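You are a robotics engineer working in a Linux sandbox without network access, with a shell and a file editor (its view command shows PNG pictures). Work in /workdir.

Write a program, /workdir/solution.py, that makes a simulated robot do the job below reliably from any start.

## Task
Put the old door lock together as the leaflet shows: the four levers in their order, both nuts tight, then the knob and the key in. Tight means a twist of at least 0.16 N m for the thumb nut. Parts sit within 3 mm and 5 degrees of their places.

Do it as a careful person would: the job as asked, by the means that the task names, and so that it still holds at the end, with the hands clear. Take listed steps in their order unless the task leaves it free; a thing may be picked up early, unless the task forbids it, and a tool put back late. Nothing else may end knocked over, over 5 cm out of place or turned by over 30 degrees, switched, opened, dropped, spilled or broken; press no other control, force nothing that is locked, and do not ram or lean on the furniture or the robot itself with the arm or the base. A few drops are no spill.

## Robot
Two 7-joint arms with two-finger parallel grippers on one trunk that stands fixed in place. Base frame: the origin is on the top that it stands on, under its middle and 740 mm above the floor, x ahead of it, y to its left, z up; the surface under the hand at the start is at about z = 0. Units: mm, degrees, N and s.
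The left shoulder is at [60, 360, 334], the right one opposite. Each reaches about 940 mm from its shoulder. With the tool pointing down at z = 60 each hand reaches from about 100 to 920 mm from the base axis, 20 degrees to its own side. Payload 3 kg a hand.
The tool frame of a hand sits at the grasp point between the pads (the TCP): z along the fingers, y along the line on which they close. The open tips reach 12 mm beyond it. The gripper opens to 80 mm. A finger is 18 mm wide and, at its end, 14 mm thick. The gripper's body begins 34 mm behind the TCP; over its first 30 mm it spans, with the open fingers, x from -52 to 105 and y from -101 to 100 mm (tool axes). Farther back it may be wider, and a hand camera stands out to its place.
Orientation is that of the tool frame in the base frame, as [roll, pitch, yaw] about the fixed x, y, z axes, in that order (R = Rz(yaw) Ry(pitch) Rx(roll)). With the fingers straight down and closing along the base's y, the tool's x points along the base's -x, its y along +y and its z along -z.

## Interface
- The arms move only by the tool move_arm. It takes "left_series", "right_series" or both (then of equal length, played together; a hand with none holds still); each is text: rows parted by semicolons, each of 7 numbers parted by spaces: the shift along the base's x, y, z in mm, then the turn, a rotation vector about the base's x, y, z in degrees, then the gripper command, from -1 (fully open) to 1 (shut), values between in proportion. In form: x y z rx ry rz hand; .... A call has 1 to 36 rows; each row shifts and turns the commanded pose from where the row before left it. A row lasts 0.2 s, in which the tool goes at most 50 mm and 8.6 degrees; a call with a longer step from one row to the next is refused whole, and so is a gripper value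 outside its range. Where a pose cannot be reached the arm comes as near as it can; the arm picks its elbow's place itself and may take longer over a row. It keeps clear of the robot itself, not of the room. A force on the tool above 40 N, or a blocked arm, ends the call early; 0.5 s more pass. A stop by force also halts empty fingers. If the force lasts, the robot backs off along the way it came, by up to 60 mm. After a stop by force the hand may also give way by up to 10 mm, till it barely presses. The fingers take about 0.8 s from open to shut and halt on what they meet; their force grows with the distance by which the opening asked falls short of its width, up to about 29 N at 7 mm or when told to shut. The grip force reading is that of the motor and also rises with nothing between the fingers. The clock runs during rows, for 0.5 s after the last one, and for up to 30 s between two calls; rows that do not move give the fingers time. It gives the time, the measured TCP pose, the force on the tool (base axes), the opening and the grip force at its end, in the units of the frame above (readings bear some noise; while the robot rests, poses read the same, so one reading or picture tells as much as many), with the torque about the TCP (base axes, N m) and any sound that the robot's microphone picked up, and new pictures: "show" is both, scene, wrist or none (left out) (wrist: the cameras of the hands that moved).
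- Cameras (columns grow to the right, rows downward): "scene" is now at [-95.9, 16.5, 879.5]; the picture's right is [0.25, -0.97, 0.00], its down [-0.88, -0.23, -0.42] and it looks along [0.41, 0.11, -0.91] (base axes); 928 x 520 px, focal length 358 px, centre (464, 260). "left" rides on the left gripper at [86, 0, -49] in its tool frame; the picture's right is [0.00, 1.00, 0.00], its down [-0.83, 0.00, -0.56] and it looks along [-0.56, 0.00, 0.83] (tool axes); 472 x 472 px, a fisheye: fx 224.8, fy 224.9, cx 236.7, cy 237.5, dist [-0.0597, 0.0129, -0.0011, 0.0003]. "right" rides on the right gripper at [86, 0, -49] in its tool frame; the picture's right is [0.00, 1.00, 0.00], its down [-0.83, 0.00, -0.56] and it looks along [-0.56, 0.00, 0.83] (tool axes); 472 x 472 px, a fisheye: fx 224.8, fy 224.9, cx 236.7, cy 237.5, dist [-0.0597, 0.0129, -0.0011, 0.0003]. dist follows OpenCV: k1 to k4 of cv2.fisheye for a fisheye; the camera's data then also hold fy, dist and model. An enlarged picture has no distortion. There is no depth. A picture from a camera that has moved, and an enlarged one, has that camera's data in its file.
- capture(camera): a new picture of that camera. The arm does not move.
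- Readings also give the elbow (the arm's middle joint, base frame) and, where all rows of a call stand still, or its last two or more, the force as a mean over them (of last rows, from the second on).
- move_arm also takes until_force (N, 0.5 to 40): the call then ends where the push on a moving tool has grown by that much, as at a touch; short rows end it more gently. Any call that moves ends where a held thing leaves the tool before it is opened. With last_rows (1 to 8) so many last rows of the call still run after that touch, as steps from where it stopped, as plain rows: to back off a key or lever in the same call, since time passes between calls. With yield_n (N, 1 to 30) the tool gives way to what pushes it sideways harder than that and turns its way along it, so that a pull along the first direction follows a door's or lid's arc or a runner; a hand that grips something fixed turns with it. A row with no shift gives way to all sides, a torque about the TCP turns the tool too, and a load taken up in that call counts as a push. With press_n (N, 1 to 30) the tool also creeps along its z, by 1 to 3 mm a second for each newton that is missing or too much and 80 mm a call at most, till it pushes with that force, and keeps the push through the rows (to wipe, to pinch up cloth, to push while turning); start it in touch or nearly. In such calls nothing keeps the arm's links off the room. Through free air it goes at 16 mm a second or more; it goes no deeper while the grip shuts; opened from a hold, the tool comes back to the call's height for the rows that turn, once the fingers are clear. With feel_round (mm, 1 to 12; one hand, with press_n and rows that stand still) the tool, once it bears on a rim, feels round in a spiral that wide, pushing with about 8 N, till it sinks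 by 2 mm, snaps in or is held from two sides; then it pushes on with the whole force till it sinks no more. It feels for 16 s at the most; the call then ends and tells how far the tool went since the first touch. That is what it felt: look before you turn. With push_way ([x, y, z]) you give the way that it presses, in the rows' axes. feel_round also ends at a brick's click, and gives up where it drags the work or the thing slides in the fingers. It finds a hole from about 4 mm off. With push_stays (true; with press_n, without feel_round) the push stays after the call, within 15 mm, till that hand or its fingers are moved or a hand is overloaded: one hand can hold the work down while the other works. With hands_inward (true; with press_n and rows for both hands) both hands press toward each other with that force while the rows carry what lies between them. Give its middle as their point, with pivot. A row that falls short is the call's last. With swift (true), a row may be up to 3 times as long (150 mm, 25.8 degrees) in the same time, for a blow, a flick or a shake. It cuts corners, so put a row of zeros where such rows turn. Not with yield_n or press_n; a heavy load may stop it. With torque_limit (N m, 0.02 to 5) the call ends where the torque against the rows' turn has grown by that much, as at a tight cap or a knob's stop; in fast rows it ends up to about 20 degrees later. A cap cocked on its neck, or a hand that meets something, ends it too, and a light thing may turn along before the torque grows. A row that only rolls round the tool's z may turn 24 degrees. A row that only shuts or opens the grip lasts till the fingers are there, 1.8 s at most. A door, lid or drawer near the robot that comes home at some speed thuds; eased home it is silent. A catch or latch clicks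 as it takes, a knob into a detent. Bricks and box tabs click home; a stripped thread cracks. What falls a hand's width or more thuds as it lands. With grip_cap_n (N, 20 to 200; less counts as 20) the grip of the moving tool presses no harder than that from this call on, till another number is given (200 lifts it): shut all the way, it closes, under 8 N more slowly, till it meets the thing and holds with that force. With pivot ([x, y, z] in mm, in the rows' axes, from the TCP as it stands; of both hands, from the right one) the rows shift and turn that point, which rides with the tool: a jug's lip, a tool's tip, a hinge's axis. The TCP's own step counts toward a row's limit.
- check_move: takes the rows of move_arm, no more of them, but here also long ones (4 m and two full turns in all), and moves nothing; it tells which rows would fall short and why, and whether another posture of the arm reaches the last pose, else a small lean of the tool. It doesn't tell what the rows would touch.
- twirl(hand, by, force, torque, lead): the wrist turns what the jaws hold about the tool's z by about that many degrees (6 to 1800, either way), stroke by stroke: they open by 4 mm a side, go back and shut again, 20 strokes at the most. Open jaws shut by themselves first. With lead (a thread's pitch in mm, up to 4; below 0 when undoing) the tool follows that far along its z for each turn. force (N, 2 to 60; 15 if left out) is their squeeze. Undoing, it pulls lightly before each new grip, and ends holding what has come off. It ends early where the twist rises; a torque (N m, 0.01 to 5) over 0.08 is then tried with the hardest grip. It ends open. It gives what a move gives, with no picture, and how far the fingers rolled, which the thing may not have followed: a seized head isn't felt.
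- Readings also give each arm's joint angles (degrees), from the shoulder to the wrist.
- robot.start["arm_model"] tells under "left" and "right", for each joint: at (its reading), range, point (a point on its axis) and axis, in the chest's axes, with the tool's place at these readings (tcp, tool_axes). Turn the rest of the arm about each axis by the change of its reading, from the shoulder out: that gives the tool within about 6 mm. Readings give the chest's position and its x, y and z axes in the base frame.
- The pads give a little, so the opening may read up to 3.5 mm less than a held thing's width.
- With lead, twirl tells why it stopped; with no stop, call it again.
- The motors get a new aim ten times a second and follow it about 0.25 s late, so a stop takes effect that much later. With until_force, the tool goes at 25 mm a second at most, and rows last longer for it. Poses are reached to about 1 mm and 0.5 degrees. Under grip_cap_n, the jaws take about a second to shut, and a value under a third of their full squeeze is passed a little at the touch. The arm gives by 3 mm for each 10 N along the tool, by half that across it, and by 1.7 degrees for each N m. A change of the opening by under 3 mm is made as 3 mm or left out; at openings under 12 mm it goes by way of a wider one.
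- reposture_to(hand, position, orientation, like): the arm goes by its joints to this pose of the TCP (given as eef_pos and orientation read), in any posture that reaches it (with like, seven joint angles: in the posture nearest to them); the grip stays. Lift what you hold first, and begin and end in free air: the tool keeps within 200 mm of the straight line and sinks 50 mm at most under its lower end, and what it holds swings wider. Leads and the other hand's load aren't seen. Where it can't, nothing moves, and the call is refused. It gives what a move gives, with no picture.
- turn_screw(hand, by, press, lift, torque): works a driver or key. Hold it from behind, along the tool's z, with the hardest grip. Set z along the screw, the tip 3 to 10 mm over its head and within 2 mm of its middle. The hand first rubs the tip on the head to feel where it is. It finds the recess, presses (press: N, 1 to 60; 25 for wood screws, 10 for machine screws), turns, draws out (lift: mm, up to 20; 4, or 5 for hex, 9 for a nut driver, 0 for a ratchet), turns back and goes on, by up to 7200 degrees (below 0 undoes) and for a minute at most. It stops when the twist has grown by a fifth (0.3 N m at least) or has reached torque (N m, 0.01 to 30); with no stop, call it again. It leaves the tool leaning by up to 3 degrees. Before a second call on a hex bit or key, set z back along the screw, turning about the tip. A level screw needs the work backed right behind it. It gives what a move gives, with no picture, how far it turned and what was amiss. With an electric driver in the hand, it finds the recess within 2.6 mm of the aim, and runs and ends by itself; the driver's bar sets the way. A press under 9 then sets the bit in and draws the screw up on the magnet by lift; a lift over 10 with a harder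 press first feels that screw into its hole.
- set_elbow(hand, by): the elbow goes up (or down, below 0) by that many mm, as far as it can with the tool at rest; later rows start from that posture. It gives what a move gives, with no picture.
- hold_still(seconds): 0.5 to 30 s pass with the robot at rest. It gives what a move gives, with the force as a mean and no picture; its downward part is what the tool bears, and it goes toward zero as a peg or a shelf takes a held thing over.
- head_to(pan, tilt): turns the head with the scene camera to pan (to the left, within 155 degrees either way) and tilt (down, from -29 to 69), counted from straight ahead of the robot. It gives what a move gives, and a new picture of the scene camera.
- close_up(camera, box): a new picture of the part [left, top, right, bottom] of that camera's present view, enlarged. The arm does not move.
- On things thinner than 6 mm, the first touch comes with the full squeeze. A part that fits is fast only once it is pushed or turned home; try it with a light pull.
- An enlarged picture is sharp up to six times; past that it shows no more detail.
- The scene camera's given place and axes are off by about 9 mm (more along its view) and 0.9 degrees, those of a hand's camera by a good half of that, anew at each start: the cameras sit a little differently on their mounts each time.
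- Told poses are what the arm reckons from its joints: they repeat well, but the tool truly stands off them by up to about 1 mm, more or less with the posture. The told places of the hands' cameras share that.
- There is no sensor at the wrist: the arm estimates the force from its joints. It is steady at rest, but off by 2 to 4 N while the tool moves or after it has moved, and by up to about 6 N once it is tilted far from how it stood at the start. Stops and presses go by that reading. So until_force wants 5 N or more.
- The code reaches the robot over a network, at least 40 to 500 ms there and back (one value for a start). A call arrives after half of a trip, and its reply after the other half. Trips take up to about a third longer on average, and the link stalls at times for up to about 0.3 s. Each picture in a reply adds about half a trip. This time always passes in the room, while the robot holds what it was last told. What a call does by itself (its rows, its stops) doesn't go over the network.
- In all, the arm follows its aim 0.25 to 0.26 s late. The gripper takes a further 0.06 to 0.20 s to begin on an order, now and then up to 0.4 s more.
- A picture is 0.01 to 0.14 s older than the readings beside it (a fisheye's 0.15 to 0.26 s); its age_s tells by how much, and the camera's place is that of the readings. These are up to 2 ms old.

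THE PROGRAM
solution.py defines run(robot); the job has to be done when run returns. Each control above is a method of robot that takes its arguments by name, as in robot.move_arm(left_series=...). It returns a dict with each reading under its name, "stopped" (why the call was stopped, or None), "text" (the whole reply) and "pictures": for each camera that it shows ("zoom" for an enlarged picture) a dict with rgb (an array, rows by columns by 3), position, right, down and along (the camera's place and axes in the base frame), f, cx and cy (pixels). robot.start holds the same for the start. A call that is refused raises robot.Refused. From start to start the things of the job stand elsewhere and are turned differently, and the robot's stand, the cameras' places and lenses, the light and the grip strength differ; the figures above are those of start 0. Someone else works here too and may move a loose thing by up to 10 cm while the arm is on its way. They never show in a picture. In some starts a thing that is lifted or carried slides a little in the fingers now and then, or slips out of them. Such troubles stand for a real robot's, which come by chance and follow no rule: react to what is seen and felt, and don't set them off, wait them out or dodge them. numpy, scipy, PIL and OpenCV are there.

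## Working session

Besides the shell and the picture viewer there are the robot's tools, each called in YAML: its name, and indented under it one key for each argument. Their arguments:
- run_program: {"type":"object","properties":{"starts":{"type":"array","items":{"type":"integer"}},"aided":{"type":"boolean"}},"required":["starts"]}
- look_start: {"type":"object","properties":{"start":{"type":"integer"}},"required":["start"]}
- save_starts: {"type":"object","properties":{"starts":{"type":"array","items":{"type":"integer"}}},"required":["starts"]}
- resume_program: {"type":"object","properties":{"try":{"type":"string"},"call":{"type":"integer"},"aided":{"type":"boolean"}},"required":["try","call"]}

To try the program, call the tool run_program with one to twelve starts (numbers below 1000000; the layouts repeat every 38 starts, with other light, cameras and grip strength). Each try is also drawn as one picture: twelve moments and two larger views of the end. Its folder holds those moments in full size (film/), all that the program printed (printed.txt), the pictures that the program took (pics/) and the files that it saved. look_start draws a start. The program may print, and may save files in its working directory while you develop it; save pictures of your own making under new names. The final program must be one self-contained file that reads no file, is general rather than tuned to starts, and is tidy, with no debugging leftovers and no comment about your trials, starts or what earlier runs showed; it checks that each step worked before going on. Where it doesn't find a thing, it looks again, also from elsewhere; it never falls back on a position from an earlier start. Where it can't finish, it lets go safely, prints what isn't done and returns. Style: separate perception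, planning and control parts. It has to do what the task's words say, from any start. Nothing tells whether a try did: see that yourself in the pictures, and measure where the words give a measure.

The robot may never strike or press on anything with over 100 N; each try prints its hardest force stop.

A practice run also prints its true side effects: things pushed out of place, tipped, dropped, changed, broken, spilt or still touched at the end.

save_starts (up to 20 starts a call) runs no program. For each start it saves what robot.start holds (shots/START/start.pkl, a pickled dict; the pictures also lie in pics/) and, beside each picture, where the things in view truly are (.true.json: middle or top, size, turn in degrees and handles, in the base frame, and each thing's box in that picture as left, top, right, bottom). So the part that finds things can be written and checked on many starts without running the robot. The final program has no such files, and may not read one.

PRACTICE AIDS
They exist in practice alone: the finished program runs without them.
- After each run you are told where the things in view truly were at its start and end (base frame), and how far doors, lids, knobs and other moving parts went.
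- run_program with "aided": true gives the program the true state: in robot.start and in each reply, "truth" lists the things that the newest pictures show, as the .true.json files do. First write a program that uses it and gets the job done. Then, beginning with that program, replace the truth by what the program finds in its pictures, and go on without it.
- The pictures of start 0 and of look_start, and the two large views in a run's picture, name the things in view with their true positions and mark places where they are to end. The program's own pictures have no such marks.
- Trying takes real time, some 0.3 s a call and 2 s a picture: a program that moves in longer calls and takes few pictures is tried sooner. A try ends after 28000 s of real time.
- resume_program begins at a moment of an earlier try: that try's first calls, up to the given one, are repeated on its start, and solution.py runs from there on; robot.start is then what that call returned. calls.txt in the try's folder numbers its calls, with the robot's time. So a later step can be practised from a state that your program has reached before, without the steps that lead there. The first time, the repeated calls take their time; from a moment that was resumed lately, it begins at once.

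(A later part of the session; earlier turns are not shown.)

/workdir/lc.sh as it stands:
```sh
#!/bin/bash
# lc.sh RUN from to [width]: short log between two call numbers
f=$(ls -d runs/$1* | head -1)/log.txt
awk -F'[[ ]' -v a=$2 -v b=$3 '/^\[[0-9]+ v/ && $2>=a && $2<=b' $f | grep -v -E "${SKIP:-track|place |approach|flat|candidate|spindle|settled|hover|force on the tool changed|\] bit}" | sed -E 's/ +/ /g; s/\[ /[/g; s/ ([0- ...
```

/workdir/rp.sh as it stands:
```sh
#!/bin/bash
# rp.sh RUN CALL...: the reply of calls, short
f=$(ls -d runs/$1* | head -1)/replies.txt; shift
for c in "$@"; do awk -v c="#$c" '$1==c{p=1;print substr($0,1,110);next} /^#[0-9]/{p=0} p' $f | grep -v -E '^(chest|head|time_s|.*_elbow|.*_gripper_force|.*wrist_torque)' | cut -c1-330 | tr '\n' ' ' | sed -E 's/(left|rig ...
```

```bash
cd /workdir && sed -n 286,296p src/g_job.py; cat src/f_ctl.py src/d2_scene.py
```

```text
                if hand not in self.body.loads and self.body.commands[hand] == 1:
                    self.body.set_opening(hand, max(self.body.gaps.get(hand, 0) + 4, 12))
                if self.body.tool(hand)[2, 3] < 110:
                    self.draw_back(hand, min(120 - self.body.tool(hand)[2, 3], STANDOFF))
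                elif len(self.body.loads) == 1 and hand not in self.body.loads:
                    self.body.glide(hand, self.body.tool(hand) @ shift(z=-30))
        for _, hand in itertools.product(range(3), HANDS):
            if hand in self.body.loads:
                with contextlib.suppress(Trouble):
                    self.lay_down(self.planner.plan(self.body.loads[hand][0], [self.hold(hand)], least=-2).hold)

# ---------------------------------------------------------------------------------------------
# Control
# ---------------------------------------------------------------------------------------------

class Slip(Trouble):
    def __init__(self, thing):
        super().__init__(f'the {thing.name} slipped out of the fingers')
        thing.inspected, thing.fallen = False, True


class Body:
    """The robot: its readings, moves, grippers and hand cameras."""
    TOUCH, SMALL_TURN = 6.0, 15.0

    def __init__(self, robot):
        self.robot, self.state = robot, robot.start
        chest = posed(self.state['chest position'], self.state['chest axes'])
        self.arms = {hand: Arm(self.state['arm_model'][hand], chest) for hand in HANDS}
        self.cameras = {hand: Camera(hand, self.state['pictures'][hand], self.tool(hand)) for hand in HANDS}
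        self.commands = dict.fromkeys(HANDS, -1.0)
        self.loads, self.gaps = {}, {}

    def tool(self, hand):
        pose = shift(*self.state[f'{hand}_eef_pos'])
        pose[:3, :3] = Rotation.from_euler('xyz', self.state[f'{hand}_orientation'], degrees=True).as_matrix()
        return pose

    def posture(self, hand):
        return np.array(self.state[f'{hand}_joint angles'], float)

    def opening(self, hand):
        return float(self.state[f'{hand}_finger_gap'])

    def call(self, control, **arguments):
        """Calls one of the robot's controls and keeps its readings."""
        try:
            reply = getattr(self.robot, control)(**arguments)
        except self.robot.Refused as refusal:
            raise NoWay(f'{control} was refused: {refusal}') from None
        self.state = {**self.state, **reply}
        for hand, (thing, grip) in list(self.loads.items()):
            thing.pose = self.tool(hand) @ inverse(grip)
            if self.opening(hand) < max(min(self.gaps[hand] - 2.5, 0.75 * self.gaps[hand]), 0.5):
                del self.loads[hand]
                raise Slip(thing)
        return reply

    def bear(self, hand, thing):
        """Notes that a thing, as it is now, rides with a hand."""
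        self.loads[hand] = thing, inverse(thing.pose) @ self.tool(hand)
        self.gaps[hand] = self.opening(hand)

    def rows(self, hand, steps, **options):
        """Plays rows of shift and turn; tells why they were stopped, if they were."""
        text = ';'.join(' '.join(f'{value:.3f}' for value in (*step, self.commands[hand])) for step in steps)
        return self.call('move_arm', **{f'{hand}_series': text}, **options)['stopped']

    def glide(self, hand, goal, pace=30.0, **options):
        """Moves the tool straight to a pose, by `pace` mm a row; tells why it was stopped, if it was."""
        step = step_between(self.tool(hand), goal)
        if norm(step[3:]) > self.SMALL_TURN:
            raise NoWay(f'the {hand} hand would have to turn too far so near to things')
        count = int(np.clip(np.ceil(max(norm(step[:3]), 2 * norm(step[3:])) / pace), 1, 36))
        return self.rows(hand, [step / count] * count, **options)

    def feel_to(self, hand, goal, pace=4.5, force=TOUCH):
        """Moves slowly to a pose; tells whether something was touched on the way."""
        return bool(self.glide(hand, goal, pace, until_force=force))

    def feel_round(self, hand, width, force):
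        """Searches in a spiral for the hole or pin that a held thing bears beside, and pushes it home."""
        self.rows(hand, [np.zeros(6)] * 3, press_n=force, feel_round=width, push_way=[0, 0, -1])

    def rise(self, hand, by):
        self.glide(hand, shift(z=by) @ self.tool(hand), 15)

    def settle(self, hand, goal, point, tolerance):
        """Corrects the tool till a point that rides with it is within the tolerance of where it should be."""
        for _ in range(6):
            tool = self.tool(hand)
            miss = carry(goal, point) - carry(tool, point)
            if norm(miss * [1, 1, 0.4]) < tolerance and turn_between(tool, goal) < 0.7:
                break
            if turn_between(tool, goal) >= 0.7:
                self.glide(hand, goal, 3)
            else:
                self.glide(hand, shift(*miss) @ tool, 3)

    def swing(self, hand, tool, posture):
        """Moves an arm by its joints; where the robot refuses that, the tool goes the same way in rows."""
        try:
            stopped = self.call('reposture_to', hand=hand, position=tool[:3, 3].tolist(), orientation=angles_of(tool),
                                like=posture.tolist())['stopped']
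        except NoWay:
            way = [self.tool(hand), *self.arms[hand].chain(np.linspace(self.posture(hand), posture, 31)[1:-1])[0], tool]
            stopped = self.rows(hand, [step_between(*pair) for pair in zip(way, way[1:])])
        if stopped or norm(self.tool(hand)[:3, 3] - tool[:3, 3]) > 8:
            raise NoWay(f'the {hand} arm did not get through')

    def set_opening(self, hand, opening):
        command = float(np.clip(1 - 2 * opening / FULL_OPENING, -1, 1))
        if command != self.commands[hand]:
            self.commands[hand] = command
            self.rows(hand, [np.zeros(6)])

    def twirl(self, hand, by, torque, lead):
        """Turns what is between the fingers; tells whether the twist rose to the torque. The fingers end open."""
        self.loads.pop(hand, None)
        stopped = self.call('twirl', hand=hand, by=by, torque=torque, lead=lead, force=25)['stopped']
        self.commands[hand] = 1 - 2 * self.opening(hand) / FULL_OPENING
        log('twirl', by, torque, stopped, self.state.get('fingers rolled'), self.tool(hand))  #dev
        return 'torque' in (stopped or '')

    def look(self, hand, points, margin):
        """An enlarged picture of some points."""
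        camera, tool = self.cameras[hand], self.tool(hand)
        reply = self.call('close_up', camera=hand, box=camera.box(tool, np.atleast_2d(points), margin))
        return View(reply['pictures']['zoom'], camera, tool, self.opening(hand))


SURE, SEEN, LIKELY = 0.7, 0.5, 0.35
# Till the table is seen, the hands keep to this rectangle (x0, x1, y0, y1).
NEAR_SPACE = (-100, 670, -400, 400)
# The levers in the leaflet's order: material, where the gate is cut, and where the lever belongs on the board.
LEVERS = (('brass', -20, -75), ('steel', -18, 25), ('copper', -16, -125), ('black', -14, -25))


def area_round(point, reach):
    return point[0] - reach, point[0] + reach, point[1] - reach, point[1] + reach


def best_of(found):
    return max(found, key=lambda item: item[0], default=(0.0, None))


class Scene:
    """The things on the table, in the order in which they are looked for, and where they are."""

    def __init__(self, shoulders):
        nut = nut_kind()
        kinds = {'robot': trunk_kind(shoulders), 'leaflet': leaflet_kind(), 'case': case_kind(), 'jig': jig_kind(),
                 'cover': cover_kind(), 'knob': knob_kind(), 'dead bolt': dead_bolt_kind(), 'latch': latch_kind(),
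                 **{f'{material} lever': lever_kind(material, gate) for material, gate, _ in LEVERS},
                 'board': board_kind(), 'follower': follower_kind(), 'first nut': nut, 'second nut': nut,
                 'key block': key_block_kind(), 'key': key_kind()}
        self.things = {name: Thing(name, kind) for name, kind in kinds.items()}
        self['robot'].pose = np.eye(4)
        self.lock = [self['case'], self['jig']]
        self.socket = socket_shape()
        self.table = NEAR_SPACE
        self.cluttered = np.zeros((0, 3))

    def __getitem__(self, name):
        return self.things[name]

    def others(self, *without):
        return [thing for thing in self.things.values() if thing.pose is not None and thing not in without]

    def missing(self):
        return [thing for thing in self.things.values() if thing.pose is None]

    @property
    def ceiling(self):
        """The height under which a hand may meet something that is not known."""
        return max([70] + [thing.shape.corners[:, 2].max() + 20 for thing in self.missing()])

    def put(self, thing, pose):
        """Notes where a thing is; all that belongs to the lock goes with any of its parts."""
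        if thing in self.lock:
            for part in set(self.lock) - {thing}:
                part.pose = pose if part.pose is None else pose @ inverse(thing.pose) @ part.pose
        thing.pose = pose

    def end_table_behind_leaflet(self):
        """The leaflet stands at the back of the table, which bounds where the wall can be."""
        near, far, right, left = self.table
        self.table = near, np.clip(far, *self['leaflet'].pose[0, 3] + np.array([110, 235])), right, left

    def neighbours(self, thing, reach):
        """The loose things within reach of a thing, the nearest first."""
        tree = cKDTree(carry(thing.pose, thing.shape.cloud))
        gaps = {other: tree.query(carry(other.pose, thinned(other.shape.cloud, 400)))[0].min()
                for other in self.others(thing, *self.lock) if other.kind.loose}
        return sorted((other for other in gaps if gaps[other] < reach), key=gaps.get)

    def burdens(self, thing):
        """The loose things that lie on a thing."""
        def over(upper, lower):
            above = carry(lower.pose, thinned(lower.shape.skin, 400))[:, None] + np.arange(3, 40, 2)[:, None] * Z
            return np.sum(upper.shape.distance(carry(inverse(upper.pose), above)).min(1) < 0)
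        return [other for other in self.neighbours(thing, 25) if over(other, thing) > over(thing, other) + 1]

    def candidates(self, thing, views, area):
        """Poses that a thing may have according to the views, as (belief, pose): the usual ones first."""
        kind, others = thing.kind, self.others(thing, self['jig'] if thing is self['case'] else None)
        if thing is self['leaflet']:
            yield [find_leaflet(views[::max(len(views) // 4, 1)], area, others)]
            return
        if thing is self['board']:
            yield self.board_under_levers()
        if thing is self['key'] and self['key block'].pose is not None:
            steps = lattice(*[(-2, 0, 2)] * 3, [0], [0], (-10, 0, 10))
            yield [best_fit(kind.shape, stand, views, others, stand, (2, 2, 2, 2, 2, 6), steps, 1.0)
                   for stand in self['key block'].pose @ np.array([yaw(0), yaw(180)]) @ KEY_IN_BLOCK]
        yield search(kind, views, others, area, kind.rests[:1], 5)
        if len(kind.rests) > 1 or kind.leans:
            yield [(0.93 * score, pose) for score, pose in search(kind, views, others, area, kind.rests[1:] + kind.leans, 6)]
        if thing.fallen:
            yield [(0.93 * score, pose) for score, pose in search_fallen(kind, views, others, area)]

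    def board_under_levers(self):
        """The board stands out little from the table; the levers tell its poses, as (belief, pose)."""
        levers = [(self[f'{material} lever'].middle[:2], x) for material, _, x in LEVERS
                  if self[f'{material} lever'].pose is not None]
        found = []
        for (first, x0), (second, x1) in itertools.combinations(levers, 2):
            along = unit((second - first) / (x1 - x0))
            misses = np.array([norm(first + (x - x0) * along - place) for place, x in levers])
            found.append((soft_step(misses, 8, 0).sum() / 5,
                          shift(*first - x0 * along) @ yaw(np.degrees(np.arctan2(along[1], along[0])))))
        return found

    def refine(self, thing, views):
        """Fits a thing to close views of it, trying all ways in which it can lie there; gives the belief."""
        shape, span = thing.shape, (-6, -3, 0, 3, 6)
        found = [best_fit(shape, thing.pose, views, self.others(thing), shift(*thing.middle), thing.kind.slack,
                          lattice(span, span, span, [0], [0], span), 1.2)]
        for more in self.candidates(thing, views, area_round(thing.middle, shape.radius + 20)) if thing.kind.loose else ():
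            found += more
        score = best_of(found)[0]
        log('refine', thing.name, score, best_of(found)[1], np.array(sorted(s for s, _ in found)[::-1][:6]))  #dev
        if score > SEEN:
            pose = max((pose for rival, pose in found if rival > score - 0.1),
                       key=lambda pose: evidence(shape, pose, views, self.others(thing)))
            log('chosen', pose, evidence(shape, pose, views, self.others(thing)), evidence(shape, best_of(found)[1], views, self.others(thing))) if turn_between(pose, best_of(found)[1]) > 10 else None  #dev
            thing.pose = self.settled(thing, pose, views) if thing.kind.loose else pose
        return score

    def settled(self, thing, pose, views):
        """A pose that is nearly flat made quite flat, unless the views speak against it."""
        shape, others = thing.shape, self.others(thing)
        flat = thing.kind.rested(pose, 8)
        if flat is not pose:
            flat = fit(shape, flat, views, others, (3, 3, 0.02, 0.02, 0.02, 4), 2.0)
            log('flat?', belief(shape, flat, views, others), belief(shape, pose, views, others), flat)  #dev
            if belief(shape, flat, views, others) > belief(shape, pose, views, others) - 0.06:
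                pose = flat
        return thing.kind.rested(pose)

    def track(self, thing, views, frame, slack, *rounds):
        """Fits a thing near where it is thought to be, in rounds (spans in the frame's axes, blur) that
        look ever wider till it is clearly seen. Gives the pose, or None."""
        others, found = self.others(thing, self['jig'] if thing is self['case'] else None), []
        for spans, blur in rounds:
            steps = lattice(*[np.linspace(-span, span, 5) if span else [0] for span in spans])
            score, pose = best_fit(thing.shape, thing.pose, views, others, frame, slack, steps, blur)
            moved = norm(carry(pose, thing.shape.corners) - thing.corners).mean()
            found.append((score - 0.16 * soft_step(moved, 2, 10), pose))
            log('track', thing.name, found[-1][0], step_between(thing.pose @ shift(*thing.shape.middle), found[-1][1] @ shift(*thing.shape.middle)))  #dev
            if found[-1][0] > SURE:
                break
        score, pose = best_of(found)
        return pose if score > SEEN - 0.1 else None

    def lock_offset(self, views):
        """The move from where the lock is thought to be to where the views show it; none if they do not."""
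        part = self['cover' if self['cover'] in self.lock else 'case']
        pose = self.track(part, views, shift(*part.middle), (2, 2, 1.2, 0.3, 0.3, 0.6),
                          ((2, 2, 0, 0, 0, 0), 0.6), ((8, 8, 0, 0, 0, 3), 1.8))
        return np.eye(4) if pose is None else pose @ inverse(part.pose)

    def sight_follower(self, views):
        """Fits the follower to what shows of it in the cover's hole, which holds it to about its middle."""
        follower, hole = self['follower'], self['cover'].pose @ shift(*KNOB_WAY, FLOOR - RIM)
        follower.pose = fit(self.socket, hole @ yaw(heading(inverse(hole) @ follower.pose)), views, [self['knob']],
                            (0.5, 0.5, 0.2, 0.1, 0.1, 3), 1.0)
        log('follower', inverse(hole) @ follower.pose)  #dev

    def right_way_round(self, thing, pose, views):
        """Looks for the small parts that tell how the key and the knob are turned: the bit and the spindle."""
        if thing is self['key']:
            kept, turned = (evidence(KEY_BIT, pose @ yaw(angle), views, self.others(thing)) for angle in (0, 180))
            log('bit', kept, turned)  #dev
            return pose @ yaw(180) if turned > max(kept, 0) + 4 else pose
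        if thing is self['knob']:
            head = Thing('head', Kind(Shape(thing.shape.solids[1:])))
            head.pose = pose
            fits = [fit(SPINDLE, pose @ yaw(angle), views, [head], (0.7, 0.7, 0.7, 0.3, 0.3, 8), 1.0, pose)
                    for angle in range(-40, 50, 10)]
            log('spindle', np.array([(heading(inverse(pose) @ f), belief(SPINDLE, f, views, [head])) for f in fits]).T)  #dev
            return best_of([(LIKELY, pose)] + [(belief(SPINDLE, fitted, views, [head]), fitted) for fitted in fits])[1]
        return pose

    def calibrate(self, views, pad_views):
        """Corrects the cameras by views of the case from all sides and one each of its hand's shut pads."""
        case, cameras = self['case'], [view.camera for view in pad_views]
        for reach, blur in ((18, 1.8), (5, 0.8), (2.5, 0.5)):
            span = np.linspace(-reach, reach, 11)
            steps = lattice(span, span, span[2::3], [0], [0], span[4:7] / 2)
            fits = [(view, *best_fit(case.shape, case.pose, [view], [], shift(*case.middle),
                                     (6, 6, 6, 1.5, 1.5, 2), steps, blur)) for view in views]
            sightings = [(view, pose) for view, score, pose in fits if score > LIKELY + 0.1]
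            if any(sum(view.camera is camera for view, _ in sightings) < 3 for camera in cameras):
                raise Trouble('the case is not seen well enough to correct the cameras')
            level = shift(*case.pose[:2, 3], JIG_HEIGHT) @ yaw(heading(case.pose))
            pads = [find_pads(view) if reach < 10 else None for view in pad_views]
            self.put(case, calibrate(cameras, sightings, level, pads))
        log('cal', np.array([score for _, score, _ in fits]), case.pose, *[c.correction for c in cameras])  #dev
```

```bash
cd /workdir && cat src/c_parts.py
```

```text
FINGER_TIP = 12.0
FULL_OPENING = 80


def across_gripper(profile, half_width, count=2):
    """Points on a piece of the gripper whose outline, seen along the line of closing, is a profile of (x, z)."""
    return np.array([(x, y, z) for x, z in profile for y in np.linspace(-half_width, half_width, count)])


BODY_PROFILE = [(side * x, z) for side in (1, -1) for x, z in ((22, -34), (27, -46), (31, -100))]
BUMP_PROFILE = (-52, -46), (-52, -81), (-26, -46), (-26, -81)
CAMERA_PROFILE = (92, -50), (107, -69), (87, -83), (28, -97), (26, -86), (74, -62)
GRIPPER_BULK = np.concatenate([across_gripper(BODY_PROFILE, 101, 9), across_gripper(BUMP_PROFILE, 18, 3),
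                               across_gripper(CAMERA_PROFILE, 21, 3)])
SHUT_PADS = Shape([block(-7.6, 9.8, -6.9, 6.9, -6.5, 8.4, 'black'), block(9.8, 10.2, -8.2, 8.2, -6.5, 8.4, 'black')],
                  spacing=0.8)


@functools.lru_cache(maxsize=None)
def gripper_shape(opening):
    """The gripper in its tool frame, without its camera."""
    solids = [Solid(across_gripper(BODY_PROFILE, 101), 'white'), Solid(across_gripper(BUMP_PROFILE, 18), 'black')]
    for side in (1, -1):
        inner, outer, root = side * (opening / 2 + np.array([0.3, 15, 27]))
        solids.append(block(-9.3, 9.3, inner, outer, -6.5, FINGER_TIP, 'black'))
        solids.append(Solid(np.concatenate([raised(rectangle(-9.3, 9.3, inner, outer), -6.5),
                                            raised(rectangle(-11, 11, inner, root), -24),
                                            raised(rectangle(-11, 11, inner, root), -34)]), 'white'))
    return Shape(solids, spacing=12)


@functools.lru_cache(maxsize=None)
def gripper_points(opening):
    """Points all over the gripper and its camera."""
    return np.concatenate([thinned(gripper_shape(opening).points, 130), GRIPPER_BULK])


def gripper_clearance(tools, openings, points, stroke=0.0):
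    """How near the gripper comes to the points at each tool pose, on its straight way there,
    and while each finger closes by a stroke."""
    x, y, z = np.moveaxis(carry(inverse(tools), points).astype(np.float32), -1, 0)
    beside = np.abs(y) - np.asarray(openings, np.float32)[..., None] / 2
    flare = np.clip(-6.5 - z, 0, 18)
    fingers = np.maximum.reduce([np.abs(x) - 9.3 - 0.1 * flare, -beside - stroke,
                                 beside - 14.7 - 0.65 * flare, z - FINGER_TIP])
    body = np.maximum.reduce([np.abs(x) - 24 + np.clip(z + 34, -70, 0) / 10, np.abs(y) - 101, z + 34])
    bump = np.maximum.reduce([np.abs(x + 26) - 26, np.abs(y) - 18, z + 46])
    camera = np.maximum.reduce([np.abs(x - 66) - 41, np.abs(y) - 21, z + 50,
                                0.785 * x + 0.62 * z - 41.2, 0.872 * z - 0.489 * x + 88.6])
    return np.minimum(fingers, np.minimum.reduce([body, bump, camera]) - 3).min(-1, initial=50)


def bulk_height(tools):
    """How far the gripper can be lowered from each tool pose till its body or camera comes near the table."""
    return tools[..., 2, 3] + (tools[..., 2, :3] @ GRIPPER_BULK.T).min(-1) - 3


def gripper_height(tools, openings):
    """The same for the whole gripper, with its fingers."""
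    up = tools[..., 2, :3]
    fingers = up[..., 2] * FINGER_TIP - 9 * np.abs(up[..., 0]) - np.abs(up[..., 1]) * (openings / 2 + 14.7)
    return np.minimum(tools[..., 2, 3] + fingers, bulk_height(tools))


# A place where a thing can be gripped: the pads close along `across` on a point, which lies an inset from
# their tips. It may slide by up to a vector; a round one can be gripped from every `turn` degrees.
Site = namedtuple('Site', 'point across width insets cost slide turn', defaults=(0.0, (0, 0, 0), 180))


def pinch(site, turn, tilt, aside, inset):
    """The tool pose on a site, turned round it, tilted about the line of closing, and off the pads' middle."""
    along = -Z if abs(site.across[2]) < 0.5 else Y
    frame = shift(*site.point)
    frame[:3, :3] = np.column_stack([np.cross(site.across, along), site.across, along])
    return frame @ yaw(turn) @ pitch(tilt) @ shift(aside, 0, inset - FINGER_TIP)


def plain_pinches(site):
    """Grips (tool pose, width, cost) in even steps all round a site."""
    for turn, tilt in itertools.product(range(0, 360, site.turn), range(0, 360, 15)):
        for rank, inset in enumerate(site.insets):
            aside = 6 * np.clip(((tilt + 45) % 90 - 45) / 25, -1, 1) * (inset < 3)
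            yield pinch(site, turn, tilt, aside, inset), site.width, site.cost + rank / 2 + abs(aside) / 12


def odd_pinches(site, choices):
    """Tool poses between those steps and nearer to the rim of the pads, and their costs.
    Each is chosen by five numbers between 0 and 1."""
    turn, tilt, aside, inset, slide = choices.T
    turn = 360 * turn if site.turn < 180 else 180 * np.round(turn)
    aside, inset = 13 * aside - 6.5, min(*site.insets, 2) + inset * (max(site.insets) + 1)
    by = np.outer(2 * slide - 1, site.slide)
    return (shift(*by.T) @ pinch(site, turn, 360 * tilt, aside, inset),
            site.cost + norm(by) / 20 + 2 * soft_step(np.minimum(9 - np.abs(aside), inset), 5, 1))


def resting(shape, down):
    """The pose in which a shape lies on the plane z = 0, with one of its directions pointing down."""
    axis = np.cross(down, -Z)
    return grounded(shape, spin((unit(axis) if norm(axis) > 1e-6 else X) * np.degrees(np.arccos(-down[2]))))


def grounded(shape, pose):
    return shift(z=-carry(pose, shape.corners)[:, 2].min()) @ pose


class Kind:
    """A kind of thing: its shape, the poses that leave it the same (twins), the ways in which it can
    lie (rests, the usual one first; lies, those that need no holder), how far it may be tipped and
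    still falls back into the usual one (sway), its usual height and its sites."""

    def __init__(self, shape, twins=(), sides=(), leans=(), sway=0, height=0.0, sites=(), topples=False):
        self.shape, self.sway, self.height, self.sites, self.loose = shape, sway, height, sites, bool(sites)
        self.twins = np.array([np.eye(4), *twins])
        self.period = 360 // int(np.sum(lean(self.twins) < 1))
        self.rests = [grounded(shape, np.eye(4))] + [resting(shape, down) for down in sides]
        self.lies = self.rests[1:] if topples else self.rests
        self.leans = [grounded(shape, pitch(angle)) for angle in leans]
        self.slack = (5, 5, 5, 12, 12, 10) if self.loose else (10, 10, 0.3, 0.1, 0.1, 5)

    def grips(self):
        return self.fitting(grip for site in self.sites for grip in plain_pinches(site))

    def tumbles(self):
        """Poses on the plane z = 0 with each side down in turn; of those that look the same, one."""
        downs = []
        for k in range(70):
            height, angle = (2 * k + 1) / 70 - 1, 2.4 * k
            down = np.array([np.cos(angle), np.sin(angle), 0]) * np.sqrt(1 - height ** 2) + height * Z
            if (len(self.rests) > 1 or self.leans or height < -0.6) and all(norm(self.twins[1:, :3, :3] @ down - other).min(initial=2) > 0.25 for other in downs):
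                downs.append(down)
        return np.array([resting(self.shape, down) for down in downs])

    def fitting(self, grips):
        """Those of the grips in which the gripper is clear of the thing itself."""
        points = thinned(self.shape.cloud, 1500)
        return [(tool, width, cost) for tool, width, cost in grips if gripper_clearance(tool, width + 3, points) > 0.5]

    def rested(self, pose, tolerance=2.0):
        """The pose made to lie flat on the table or at the usual height, if it all but does."""
        for rest, twin, height in itertools.product(self.rests, self.twins, (0, self.height)):
            flat = yaw(heading(pose @ inverse(rest @ twin))) @ shift(z=height) @ rest @ twin
            flat[:2, 3] += (carry(pose, self.shape.middle) - carry(flat, self.shape.middle))[:2]
            if norm(carry(flat, self.shape.corners) - carry(pose, self.shape.corners)).max() < tolerance:
                return flat
        return pose


class Thing:
    """A thing on the table or in a hand; its pose is None while it is not known."""

    def __init__(self, name, kind):
        self.name, self.kind, self.shape = name, kind, kind.shape
        self.pose, self.inspected, self.fallen = None, False, False

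    @property
    def middle(self):
        return carry(self.pose, self.shape.middle)

    @property
    def corners(self):
        return carry(self.pose, self.shape.corners)


# The lock, in the frame of its case: z = 0 is the case's underside and the bolts shoot toward -x.
FLOOR, RIM, COVER_TOP, STUD_TOP = 4.0, 22.0, 25.0, 37.0
PIVOT, KEY_WAY, KNOB_WAY, STUDS = (0, -22), (-28, 5), (40, 0), ((-58, 5.5), (56, -34))
LATCH_WAY = 28.1
BOLT_PLATE, LEVER_PLATE = 3.0, 2.5
JIG_HEIGHT = 12.0
THREAD_PITCH = 1.0


def pin(x, y, radius, z0, z1, material='steel'):
    return lathed(x, y, [(radius, z0), (radius, z1 - 1.1), (radius - 1.1, z1)], material, 16)


def case_kind():
    walls = [(-75, 75, -52.5, -49), (-75, 75, 49, 52.5), (71.5, 75, -49, 49),
             (-75, -71.5, -49, -36), (-75, -71.5, -8, 19), (-75, -71.5, 37, 49)]
    solids = [block(-75, 75, -52.5, 52.5, 0, FLOOR, 'iron')] + [block(*wall, 0, RIM, 'iron') for wall in walls]
    solids += [prism(circle(*KNOB_WAY, 12.2), FLOOR, 7.4, 'iron'), prism(circle(*KEY_WAY, 6.6), FLOOR, 9.3, 'brass'),
               pin(*PIVOT, 3, FLOOR, 21.4), pin(16, 20.9, 2.5, FLOOR, 15.1), pin(16, 35.3, 2.5, FLOOR, 15.1)]
    for x, y in STUDS:
        solids += [prism(circle(x, y, 4, 16), FLOOR, RIM, 'iron'), pin(x, y, 2.55, RIM, STUD_TOP)]
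    holes = [(circle(*KNOB_WAY, 10), 7.4, 1), (circle(*KEY_WAY, 4.7), 9.3, 1)]
    return Kind(Shape(solids, holes), height=JIG_HEIGHT)


def jig_kind():
    solids = [block(-99.4, 99.4, -76.8, 76.8, -JIG_HEIGHT, 0, 'wood')]
    for side in (1, -1):
        solids.append(block(-50, 50, side * 53.8, side * 66.4, 0, 9, 'wood'))
        solids += [block(end * 76, end * 89, side * 40.3, side * 66.3, 0, 9, 'wood') for end in (1, -1)]
    return Kind(Shape(solids, spacing=3))


def dead_bolt_kind():
    shape = Shape([block(-50, -14, -13, 13, 0, 11.3, 'brass'), block(-14, 50, -13, 13, 0, 2.9, 'brass'),
                   pin(2, 0, 2.5, 2.9, 16.3)], [(rectangle(33, 42.9, -3.5, 3.5), 2.9, 1),
                                                (rectangle(33, 42.9, -3.5, 3.5), 0, -1)], 1.5)
    sites = [Site((2, 0, 10.5), Y, 5, (6,)), Site((2, 0, 11), Y, 5, (5,), 2, turn=45),
             Site((2, 0, 14), Y, 5, (2.2,), 4, turn=45),
             Site((-23, 0, 5.7), Y, 26, (4, 1.5), 0.2, (6, 0, 2)), Site((-40, 0, 5.7), Y, 26, (4, 1.5), 1, (7, 0, -2)),
             Site((-47.5, 0, 8.6), Y, 26, (2.2,), 3), Site((-32, 0, 7), X, 36, (4,), 2, (0, 9, 0)),
             Site((-26, 0, 5.65), Z, 11.3, (9,), 0.5, (9, 0, 0))]
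    return Kind(shape, sides=(Y, -Y, Z), sites=sites, leans=(-20, -10, 10, 20), sway=15)


def lever_kind(material, gate):
    half = [(-23.3, 3.3), (gate - 1.9, 3.3), (gate - 1.9, 5.7), (gate + 1.9, 5.7), (gate + 1.9, 3.3), (-10.6, 3.3)]
    window = [(x, -y) for x, y in half] + half[::-1]
    holes = [(outline, z, facing) for outline in (window, circle(19, 0, 3.45, 16))
             for z, facing in ((LEVER_PLATE, 1), (0, -1))]
    shape = Shape([prism(rounded(-29, 29, -10, 10, 5.4), 0, LEVER_PLATE, material)], holes, 1.5)
    sites = [Site((x, 0, LEVER_PLATE / 2), Y, 20, insets, cost + abs(x - 3) / 10, (abs(x) / 1.5, 0, 0))
             for x in (0, 3, 6.5, -5, 13, -13) for insets, cost in (((4, 2.9), 0), ((0.6,), 5))]
    sites.append(Site((0, 0, LEVER_PLATE / 2), X, 58, (2.9, 0.6), 6))
    sites += [Site((0, y, LEVER_PLATE / 2), Z, LEVER_PLATE, (2.5,), 6, (22, 0, 0)) for y in (7.5, -7.5)]
    return Kind(shape, [shift(z=LEVER_PLATE) @ roll(180)], sites=sites, leans=(-15, 15), sway=45, height=15)


def follower_kind():
    square = rectangle(-4.13, 4.13, -4.13, 4.13)
    shape = Shape([lathed(0, 0, [(9.05, 0), (9.05, 18.8), (7.55, 20.3)], 'brass', 32),
                   block(-3.1, 3.1, -21.9, 21.9, 4.9, 9.7, 'brass')], [(square, 20.3, 1), (square, 0, -1)], 1.2)
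    sites = [Site((0, 0, 12), X, 18.1, (6.5,), 0, (0, 0, 4)), Site((0, 0, 15), X, 18.1, (3.5,), 0.7, turn=30),
             Site((0, 0, 10.15), Z, 20.3, (6.5,), 1)]
    sites += [Site((0, 0, 7.3), yaw(angle)[:3, 1], 44, (3, 1.2), 2 + abs(angle) / 10) for angle in range(-16, 17, 4)]
    return Kind(shape, [yaw(180)], (X, Z), sway=15, sites=sites)


def latch_kind():
    head = [(-71.5, -8), (-38.6, -8), (-38.6, 7.7), (-59.4, 7.7)]
    shape = Shape([prism(np.array(head), 0, 11.7, 'brass'), block(-38.6, 71.5, -3.75, 3.75, 0, 7.6, 'steel'),
                   block(64.3, 71.5, -15.7, -3.75, 0, 11.8, 'steel')], spacing=1.5)
    sites = [Site((x, 0, 3.8), across, 7.5, (2.5, 1), abs(x + 8) / 30, (9, 0, 0))
             for x in (-26, -12, 6, 18, 34, 50) for across in (Y, Z)]
    sites += [Site((-49, 0, 5.85), Y, 15.7, (4, 1.5), 1.5, (7, 0, 0)), Site((-50, 0, 5.85), Z, 11.7, (5,), 1.5),
              Site((67.9, -11, 7), X, 7.2, (4,), 4)]
    return Kind(shape, sides=(Y, -Y, Z), sites=sites, leans=(-9, 9))


def cover_kind():
    x, y = KEY_WAY
    keyhole = [*circle(x, y, 3.94, 12)[np.r_[8:12, 0:5]], (x - 3.3, y + 2.15), (x - 13.5, y + 2.15),
               (x - 13.5, y - 2.15), (x - 3.3, y - 2.15)]
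    holes = [(circle(*KNOB_WAY, 9.6), 6.5, 1), (keyhole, 3, 1)] + [(circle(*at, 3.1, 12), 3, 1) for at in STUDS]
    shape = Shape([block(-75, 75, -52.5, 52.5, 0, 3, 'iron'), block(-6.8, 6.8, -28, 28, 3, 18, 'iron'),
                   lathed(*KNOB_WAY, [(18.6, 3), (18.6, 5.5), (17.6, 6.5)], 'brass', 32)], holes)
    return Kind(shape, sites=[Site((0, 0, 13), X, 13.6, (5, 2.5), 0, (0, 22, 0)), Site((0, 0, 13), Y, 56, (5, 2.5), 2)])


def nut_kind():
    holes = [(circle(0, 0, 2.85, 16), 15, 1), (circle(0, 0, 3.6, 16), 0, -1)]
    shape = Shape([prism(circle(0, 0, 12.3, 32), 4, 15, 'brass'), prism(circle(0, 0, 7), 0, 4, 'brass')], holes, 1.2)
    return Kind(shape, [yaw(angle) for angle in range(30, 360, 30)], (X, Z), sway=15,
                sites=[Site((0, 0, 9.5), X, 24.6, (4.3,), 0, (0, 0, 3.5), 30), Site((0, 0, 5.5), X, 24.6, (4,), 4, turn=90)])


SPINDLE = Shape([block(-3.7, 3.7, -3.7, 3.7, 0, 19, 'mirror')], spacing=0.6)


def knob_kind():
    angles = np.radians(np.arange(-75, 76, 15))
    head = np.column_stack([24.5 * np.cos(angles) ** 0.78,
                            52.05 + 12.7 * np.sign(angles) * np.abs(np.sin(angles)) ** 0.78])
    shape = Shape([*SPINDLE.solids,
                   lathed(0, 0, [(11.85, 19), (11.85, 22.2), (8.9, 27.7)], 'brass'),
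                   prism(circle(0, 0, 8.9), 27.7, 45, 'brass'), lathed(0, 0, head, 'white', 32)], spacing=1.5)
    return Kind(shape, [yaw(90), yaw(180), yaw(270)], (unit(np.array([1, 0, -0.42])), Z),
                sites=[Site((0, 0, 52), X, 49, (8,), turn=15)])


KEY_IN_BLOCK = shift(48, 0, 5)
KEY_BIT = Shape([block(-12.5, -3, -1.3, 1.3, 5, 19.5, 'mirror')], spacing=1.0)


def key_kind():
    angles = np.linspace(0, 2 * np.pi, 15)[:, None]
    outward, sideways = circle(10.45, 0, 2.72, 6).T
    ring = np.stack([outward * np.cos(angles), sideways + 0 * angles, 62.5 + outward * np.sin(angles)], -1)
    solids = [prism(circle(0, 0, 3.2, 16), 0, 51, 'mirror'), *KEY_BIT.solids]
    solids += [Solid(ring[k:k + 2].reshape(-1, 3), 'mirror') for k in range(len(ring) - 1)]
    sites = [Site((0, 0, 62.5), Y, 4.7, (8, 4)), Site((0, 0, 62.5), X, 26, (6, 1.5), 3),
             Site((0, 0, 62.5), Z, 26, (1.5,), 5, turn=60),
             Site((0, 0, 30.5), X, 6.4, (2.2, 1.2), 2), Site((0, 0, 40), X, 6.4, (2.2, 1.2), 2.5),
             Site((0, 0, 35), X, 6.4, (1.2,), 5, (0, 0, 6), 90)]
    return Kind(Shape(solids, spacing=1.2), sides=(Y, -Y), height=KEY_IN_BLOCK[2, 3], sites=sites, topples=True)


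def socket_shape():
    """The follower's top, as it shows through the cover."""
    square = rectangle(-4.13, 4.13, -4.13, 4.13)
    return Shape([prism(circle(0, 0, 7.55), 20.2, 20.3, 'brass')], [(square, 20.3, 1)], 0.6)


def board_kind():
    rails = [block(-135, 135, y - 3, y + 3, 8, 15, 'wood') for y in (20, -20)]
    return Kind(Shape([block(-150, 150, -58, 62, 0, 8, 'wood')] + rails, spacing=3))


def key_block_kind():
    return Kind(Shape([block(-80, 80, -30, 30, 0, 25, 'wood'), prism(circle(-40, 0, 5.3, 16), 24, 25.25, 'hole')]))


LEAFLET_FACE = shift(y=-96) @ roll(np.degrees(np.arctan2(265, 96 + 38)))


def leaflet_kind():
    """The tent that the leaflet forms, with a margin."""
    outline = (-104, 0), (102, 0), (32, 270), (44, 270)
    return Kind(Shape([Solid([(x, y, z) for x in (-218, 218) for y, z in outline], 'paper')], spacing=8))


def trunk_kind(shoulders):
    """The robot's own fixed parts: the feet of its arms and the mast of its head."""
    solids = [prism(circle(0, 0, 58), 0, 25, 'iron'),
              Solid(np.concatenate([raised(circle(0, 0, 34, 8), 0), raised(circle(-40, 0, 34, 8), 800)]), 'iron')]
    for x, y, z in shoulders:
        solids += [prism(np.concatenate([circle(x, y, 78), circle(x - 70, y, 85)]), 0, 140, 'white'),
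                   prism(circle(x, y, 68), 140, z, 'white'),
                   lathed(x, y, [(70, z - 100), (120, z - 40), (120, z + 40), (70, z + 90)], 'white')]
    return Kind(Shape(solids, spacing=10))
```

```bash
cd /workdir && sed -n 278,285p src/g_job.py; ./lc.sh 042_start14 545 640 200; cat resume.py; cat devtail.py
```

```text
        log('set down', touched, self.body.loads[hand][0].pose)  #dev
        self.release(hand, TABLE_SPARE).inspected = False
        self.body.rise(hand, STANDOFF)

    def recover(self):
        """Frees the hands after something went wrong: what they hold is laid down, and they draw back."""
        for hand in HANDS:
            with contextlib.suppress(Trouble):
[547 v182] press [0.33 0.35 -0.06 -0.1 0.07 0.11] [-1.3, 0.7, 0.7]
[551 v184] sits? knob [-0.36 0.65 -0.87 -0.01 -0.53 2.95]
[551 v184] ===== key (527 MB)
[551 v184] sits? key [115.56 -274.16 -10.76 0.4 -0.04 -11.5 ]
[551 v184] plan key seat right <0 0 66.5 | 180 0 0> 0.00 0.03
[561 v186] gap 5.40 4.70
[562 v186] then seat <0 0 66.5 | 180 0 0> <355.4 28.7 15.8 | 0 -0.4 -90.1>
[569 v190] aim [0.23 -0.42 -30.62 0.6 0.16 0.13] grip <0 0 66.5 | 180 0 0>
[576 v190] press [-0.33 0.12 -0.78 0.2 -0.25 -0.13] [-1.6, -0.9, 1.7]
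[621 v204] refine key 0.69 <356.5 36.1 14.5 | 0.4 0.4 92.1> [0.69 0.61
[621 v204] sits? key [1.31 7.18 -1.51 -0.62 -0.89 -177.85]
[621 v204] plan key seat right <0 0 66.5 | 180 0 180> 0.04 2.16
[633 v206] gap 5.40 4.70
[634 v206] then seat <0 0 66.5 | -180 0 -180> <355.4 29.1 16 | -0 -0.2 -90>
# resume.py RUN CALL [extra.py]: builds a dev solution that goes on from the state saved at that call
import sys,glob,pickle,base64,os,subprocess
run=glob.glob('runs/'+sys.argv[1]+'*')[0]; f=sorted(glob.glob(run+'/state_%03d_*'%int(sys.argv[2])))[0]
st=pickle.load(open(f,'rb')); start=pickle.load(open(run+'/start.pkl','rb'))
for p in start['pictures'].values(): p.pop('rgb',None)
def plain(o):
    import numpy as np
    if isinstance(o,np.ndarray): return {'__a':o.tolist()}
    if isinstance(o,np.generic): return o.item()
    if isinstance(o,dict): return {k:plain(v) for k,v in o.items()}
    if isinstance(o,(list,tuple)): return [plain(v) for v in o]
    return o
open('/tmp/res_extra.py','w').write('\n_SAVED = %r\n'%base64.b64encode(pickle.dumps(plain((st,start)))).decode())
subprocess.run(['python3','build.py','/tmp/res_extra.py']+sys.argv[3:]); print(run,f)


# ---- development only ----
import os as _os, pickle as _pickle, time as _time, warnings as _w
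_w.filterwarnings('ignore', 'Gimbal')
np.set_printoptions(suppress=True, linewidth=220, precision=2)
_D = {'calls': 0, 'views': 0, 't0': _time.time()}
def _f(a):
    if isinstance(a, np.ndarray) and a.shape == (4, 4):
        e = Rotation.from_matrix(a[:3, :3]).as_euler('xyz', degrees=True)
        return '<%.1f %.1f %.1f | %.1f %.1f %.1f>' % (*a[:3, 3], *e)
    if isinstance(a, (float, np.floating)): return '%.2f' % a
    return str(a)
def log(*a):
    with open('log.txt', 'a') as f: f.write('[%d v%d %ds] ' % (_D['calls'], _D['views'], _time.time() - _D['t0']) + ' '.join(map(_f, a)) + '\n')
def watch(job):
    body, scene = job.body, job.scene
    _D.update(body=body, scene=scene, job=job); _os.makedirs('v', exist_ok=True)
    _pickle.dump({k: v for k, v in body.robot.start.items() if k != 'truth'}, open('start.pkl', 'wb'))
def snapshot():
    b, s = _D['body'], _D['scene']
    return dict(poses={n: t.pose for n, t in s.things.items()}, corr={h: c.correction for h, c in b.cameras.items()}, lock=[t.name for t in s.lock],
                loads={h: (t.name, g) for h, (t, g) in b.loads.items()}, commands=dict(b.commands), calls=_D['calls'], gaps=dict(b.gaps),
                table=s.table, inspected={n: t.inspected for n, t in s.things.items()}, fallen=[n for n, t in s.things.items() if t.fallen], to_do=[t.name for t in _D['job'].to_do],
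                state={k: v for k, v in b.state.items() if k not in ('pictures', 'truth', 'arm_model')})
def mark(name):
    _pickle.dump(snapshot(), open('state_%03d_%s.pkl' % (_D['calls'], name.replace(' ', '_')), 'wb')); import resource; log('=====', name, '(%d MB)' % (resource.getrusage(0).ru_maxrss / 1000))
_call = Body.call
def _logged_call(self, control, **arguments):
    if control != 'close_up' and _D.get('pending'):
        for k in _D.pop('pending'): _pickle.dump(snapshot(), open('v/%03d.after' % k, 'wb'))
    _D['calls'] += 1
    try: reply = _call(self, control, **arguments)
    except Slip as e: log('SLIP', e, self.state['stopped']); raise
    except Trouble as e: log('REFUSED', e, str(arguments)[:400], self.state['left_joint angles'], self.state['right_joint angles']); _D['calls'] -= 1; raise
    if reply.get('stopped'): log('stopped', control, reply['stopped'])
    with open('replies.txt', 'a') as f: f.write('#%d %s %s\n%s\n' % (_D['calls'], control, str(arguments)[:300], reply['text'][:2500].split('truth')[0]))
    if control == 'close_up':
        p = dict(reply['pictures']['zoom']); cv2.imwrite('v/%03d.png' % _D['views'], np.asarray(p.pop('rgb'))[..., ::-1])
        h = arguments['camera']
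        _pickle.dump(dict(pic=p, hand=h, tool=self.tool(h), opening=self.opening(h), before=snapshot(), truth=reply.get('truth')), open('v/%03d.pkl' % _D['views'], 'wb'))
        _D.setdefault('pending', []).append(_D['views']); _D['views'] += 1
    return reply
Body.call = _logged_call
_run = run
def _unplain(o):
    if isinstance(o, dict): return np.array(o['__a']) if '__a' in o else {k: _unplain(v) for k, v in o.items()}
    return [_unplain(v) for v in o] if isinstance(o, list) else o
def _resumed(robot):
    import base64
    st, start = _unplain(_pickle.loads(base64.b64decode(_SAVED)))
    class R:
        def __getattr__(self, k): return start if k == 'start' else getattr(robot, k)
    job = Job(R()); b, s = job.body, job.scene
    b.state = {**b.state, **st['state'], **robot.start}
    for n, p in st['poses'].items(): s[n].pose = p; s[n].inspected = st['inspected'][n]; s[n].fallen = n in st.get('fallen', ())
    for h, c in st['corr'].items(): b.cameras[h].correction = c
    s.lock = [s[n] for n in st['lock']]; s.table = st['table']
    b.loads = {h: (s[n], g) for h, (n, g) in st['loads'].items()}; b.commands = st['commands']; b.gaps = st['gaps']
    job.to_do = [t for t in STEPS if t.name in st['to_do']]; _D['calls'] = st['calls']
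    job.lookout.explore = lambda: None
    return job
def run(robot):
    try:
        if '_SAVED' in globals(): globals().get('experiment', Job.run)(_resumed(robot))
        else: _run(robot)
    except Exception:
        import traceback; log(traceback.format_exc()); print(traceback.format_exc()[-700:])
    mark('end')
```

```bash
cd /workdir && SKIP=zzzz ./lc.sh 042_start14 562 622 200; ./rp.sh 042_start14 576 577 578 | cut -c1-400
```

```text
[562 v186] then seat <0 0 66.5 | 180 0 0> <355.4 28.7 15.8 | 0 -0.4 -90.1>
[566 v188] track cover 0.90 [0.58 -0.54 0.72 0.62 -0.03 0.14]
[569 v190] track cover 0.91 [-0.41 -0.06 -0.04 0.09 0.09 0.07]
[569 v190] aim [0.23 -0.42 -30.62 0.6 0.16 0.13] grip <0 0 66.5 | 180 0 0>
[575 v190] settled [0.33 -0.82 -24.62 0.5 -0.24 0.13]
[575 v190] ===== hover key (527 MB)
[576 v190] press [-0.33 0.12 -0.78 0.2 -0.25 -0.13] [-1.6, -0.9, 1.7]
[582 v193] track cover 0.72 [0.47 0.36 -0.27 -0.28 0.01 -0.02]
[582 v193] track key 0.26 [-2.08 2.36 -3.29 0.66 -0.54 4.81]
[582 v193] track key 0.29 [-0.96 2.09 -0.27 -5.37 3.83 -0.82]
[587 v196] track cover 0.72 [-0.48 0.53 0.15 -0.06 -0.27 -0.17]
[587 v196] track key 0.34 [0.57 2.2 1.48 -0.07 -0.89 -0.93]
[587 v196] track key 0.33 [2.46 1.96 -0.6 -6.49 4.3 1.21]
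[612 v199] track cover 0.69 [0.5 -0.39 -0.53 0.01 0.19 0.31]
[612 v199] track cover 0.68 [0.49 -0.4 -0.53 0.04 0.18 0.29]
[612 v199] track key 0.29 [-0.15 2.24 -0.14 0.31 -0.18 1.95]
[612 v199] track key 0.29 [-0.03 2.06 -0.18 -5.85 2.21 0.84]
[617 v202] track cover 0.74 [-0.62 0.38 0.12 -0.14 0.03 -0.3 ]
[617 v202] track key 0.30 [-1.18 1.97 3.21 -0.36 -1.11 1.7 ]
[617 v202] track key 0.30 [2.12 2.01 0.5 -6.27 -1.78 0.66]
[621 v204] refine key 0.69 <356.5 36.1 14.5 | 0.4 0.4 92.1> [0.69 0.61
[621 v204] sits? key [1.31 7.18 -1.51 -0.62 -0.89 -177.85]
[621 v204] plan key seat right <0 0 66.5 | 180 0 180> 0.04 2.16
#576 move_arm {'series': '0.019 -0.048 -1.496 0.030 -0.014 0.008 1.000;0.019 -0.048 -1.496 0.030 -0.014  eef_pos: [364.2, 576.7, 496.3] orientation: [-179.8, -18.0, -165.1] contact_force: [0.4, -0.9, -1.1] finger_gap: 52.5 joint angles: [-32.6, -21.3, 0.3, 114.5, -5.3, 104.0, -18.0] eef_pos: [355.2, 28.2, 82.5] orientation: [-179.8, 0.5, -90.0] contact_force: [-1.6, -0.9, 1.7] finger_gap: 5.4 join
#577 move_arm {'series': '0.000 0.000 0.000 0.000 0.000 0.000 0.700'} eef_pos: [364.2, 576.7, 496.3] orientation: [-179.9, -18.0, -165.1] contact_force: [0.3, -0.9, -1.1] mean force: [0.35, -0.83, -1.11] finger_gap: 52.5 joint angles: [-32.6, -21.3, 0.3, 114.5, -5.3, 104.0, -18.0] eef_pos: [355.3, 28.2, 81.7] orientation: [-179.8, 0.5, -90.0] contact_force: [-0.9, 0.5, -0.3] mean force: [-0.95, 0.
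#578 move_arm {'series': '0.000 0.000 15.000 0.000 0.000 0.000 0.700;0.000 0.000 15.000 0.000 0.000 0.00 eef_pos: [364.2, 576.7, 496.3] orientation: [-179.8, -18.0, -165.1] contact_force: [0.3, -0.9, -1.1] finger_gap: 52.5 joint angles: [-32.6, -21.3, 0.3, 114.5, -5.3, 104.0, -18.0] eef_pos: [355.2, 28.2, 127.3] orientation: [-179.8, 0.5, -90.0] contact_force: [-0.3, 1.1, -1.4] finger_gap: 12.3 jo
```

```bash
cd /workdir && grep -n "def viewpoint" -A48 src/e_plan.py; cat sv.py; cat off.py
```

```text
420:    def viewpoint(self, target, distance, earlier, slant, hands=HANDS, turned=False, along=None):
421-        """A hand, tool pose and posture whose camera sees a point from another side than the earlier views;
422-        if asked, with the hand turned otherwise, too, or looking about along a line."""
423-        best = None
424-        for hand in hands:
425-            mount, room = self.body.cameras[hand].mount, self.room(hand)
426-            tools = np.array([yaw(turn) @ pitch(180 + tilt) for turn in range(0, 360, 30)
427-                              for tilt in (58, 46, 34, 17, 0, -15) for _ in range(3)])
428-            aims = np.array([roll(up)[:3, 2] for up in (0, 17, 34)] * (len(tools) // 3))
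429-            sights = np.einsum('nij,nj->ni', (tools @ mount)[:, :3, :3], aims)
430-            tools[:, :3, 3] = target - distance * sights - tools[:, :3, :3] @ mount[:3, 3]
431-            rays = target - np.linspace(70, distance - 20, 14)[:, None] * sights[:, None]
432-            swept = carry(tools, gripper_points(FULL_OPENING))
433-            usable = (room.margin(rays) > 12) & (room.margin(swept) > 25) & (swept[..., 2].min(1) > self.scene.ceiling)
434-            tools, sights, aims = tools[usable], sights[usable], aims[usable]
435-            postures, costs = self.stances(hand, tools, room)
436-            costs += np.abs(np.degrees(np.arccos(np.clip(-sights[:, 2], -1, 1))) - slant) / 15 + 3 * (1 - aims[:, 2])
437-            costs += norm((postures - self.body.posture(hand)) * [1, 1, 1, 1, 1, 1, 0.5]) / 80
438-            if along is not None:
439-                costs += np.where(np.abs(sights @ along) > 0.5, 6 * (1 - np.abs(sights @ along)), np.inf)
440-            for view in earlier:
441-                costs += 6 * soft_step(norm(sights - unit(target - view.eye)), 0.6, 0)
442-                if turned and view.camera.hand == hand:
443-                    costs += 8 * soft_step(turn_between(tools, view.tool), 90, 0)
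444-            if len(costs) and np.isfinite(costs.min()) and (best is None or costs.min() < best[0]):
445-                best = costs.min(), hand, tools[costs.argmin()], postures[costs.argmin()]
446-        if best is None:
447-            raise NoWay('no camera can be brought to look there')
448-        return best[1:]
449-
450-    def _leeway(self, hand):
451-        """A function of postures: how far the hand with its load and the arm stay off everything, and how high."""
452-        held, grip = self.body.loads.get(hand, (None, None))
453-        arm, room = self.arms[hand], self.room(hand, held, parked=False)
454-        points = gripper_points(round(self.body.opening(hand)))
455-        if held:
456-            points = np.concatenate([points, carry(inverse(grip), thinned(held.shape.points, 80))])
457-
458-        def leeway(postures):
459-            swept = carry(arm.chain(postures)[0], points)
460-            return np.column_stack([room.margin(swept), room.margin(arm.balls(postures), Arm.BALL_RADII),
461-                                    swept[..., 2].min(1)])
462-        return leeway
463-
464-    def room_below(self, hand):
465-        """How far a hand can go straight down before its load or its arm meets something."""
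466-        depths = np.arange(0, 500, 4.0)
467-        postures, reached = self.arms[hand].solve(shift(z=-depths) @ self.body.tool(hand), self.body.posture(hand))
468-        return depths[np.argmin(reached & np.all(self._leeway(hand)(postures) > 4, 1))]
# sv.py run 0-5,9 cols scale [plain | names,…]: overlays of the scene as known just after each view
from off import *
job=offline(sys.argv[1]); S=job.scene; run=job.dir
def after(k):
    f='%s/v/%03d.after'%(run,k)
    return pickle.load(open(f if os.path.exists(f) else sorted(glob.glob(run+'/state_*'))[-1],'rb'))
ks=[k for r in sys.argv[2].split(',') for k in range(int(r.split('-')[0]),int(r.split('-')[-1])+1)]
ims=[]; sc=float(sys.argv[4]); only=sys.argv[5].split(',') if len(sys.argv)>5 else None
for k in ks:
    apply(job,after(k)); v=view(job,k)
    ims.append(overlay(v,[(t.shape,t.pose) for t in S.others(S['robot'],S['jig']) if only is None or t.name in only],sc))
mont(ims,'/tmp/a.png',int(sys.argv[3]),1)
# offline job from a saved state: from off import *; job=offline('016',119)
from dv import *
exec(compile(source(),'sol','exec'))
def _f(a):
    if isinstance(a, np.ndarray) and a.shape == (4, 4):
        e = Rotation.from_matrix(a[:3, :3]).as_euler('xyz', degrees=True)
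        return '<%.1f %.1f %.1f | %.1f %.1f %.1f>' % (*a[:3, 3], *e)
    if isinstance(a, (float, np.floating)): return '%.2f' % a
    return str(a)
def log(*a): print(*map(_f,a))
def mark(*a): pass
def watch(*a): pass
def rundir(run): return run if run.startswith('runs') else 'runs/'+run if os.path.isdir('runs/'+run) else sorted(glob.glob('runs/'+run+'*'))[0]
def apply(job,st):
    b,s=job.body,job.scene
    b.state={**b.state,**st['state']}
    for n,p in st['poses'].items():
        if n in s.things: s[n].pose=p; s[n].inspected=st['inspected'][n]; s[n].fallen=n in st.get('fallen',())
    for h,c in st['corr'].items(): b.cameras[h].correction=c
    s.lock=[s[n] for n in st['lock']]; s.table=st['table']
    b.loads={h:(s[n],g) for h,(n,g) in st['loads'].items()}; b.commands=st['commands']; b.gaps=st['gaps']
    job.to_do=[t for t in STEPS if t.name in st['to_do']]
def offline(run,call=None,view=None):
    run=rundir(run)
    class R: start=pickle.load(open(run+'/start.pkl','rb'))
    job=Job(R); job.dir=run
    if call is not None: apply(job,pickle.load(open(sorted(glob.glob(run+'/state_%03d_*'%call))[0],'rb')))
    if view is not None: apply(job,pickle.load(open('%s/v/%03d.pkl'%(run,view),'rb'))['before'])
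    return job
def view(job,k):
    d=pickle.load(open('%s/v/%03d.pkl'%(job.dir,k),'rb')); p=dict(d['pic']); p['rgb']=np.array(Image.open('%s/v/%03d.png'%(job.dir,k)).convert('RGB'))
    v=View(p,job.body.cameras[d['hand']],d['tool'],d['opening']); v.name='v%d %s'%(k,d['hand'][0]); v.d=d; return v
```

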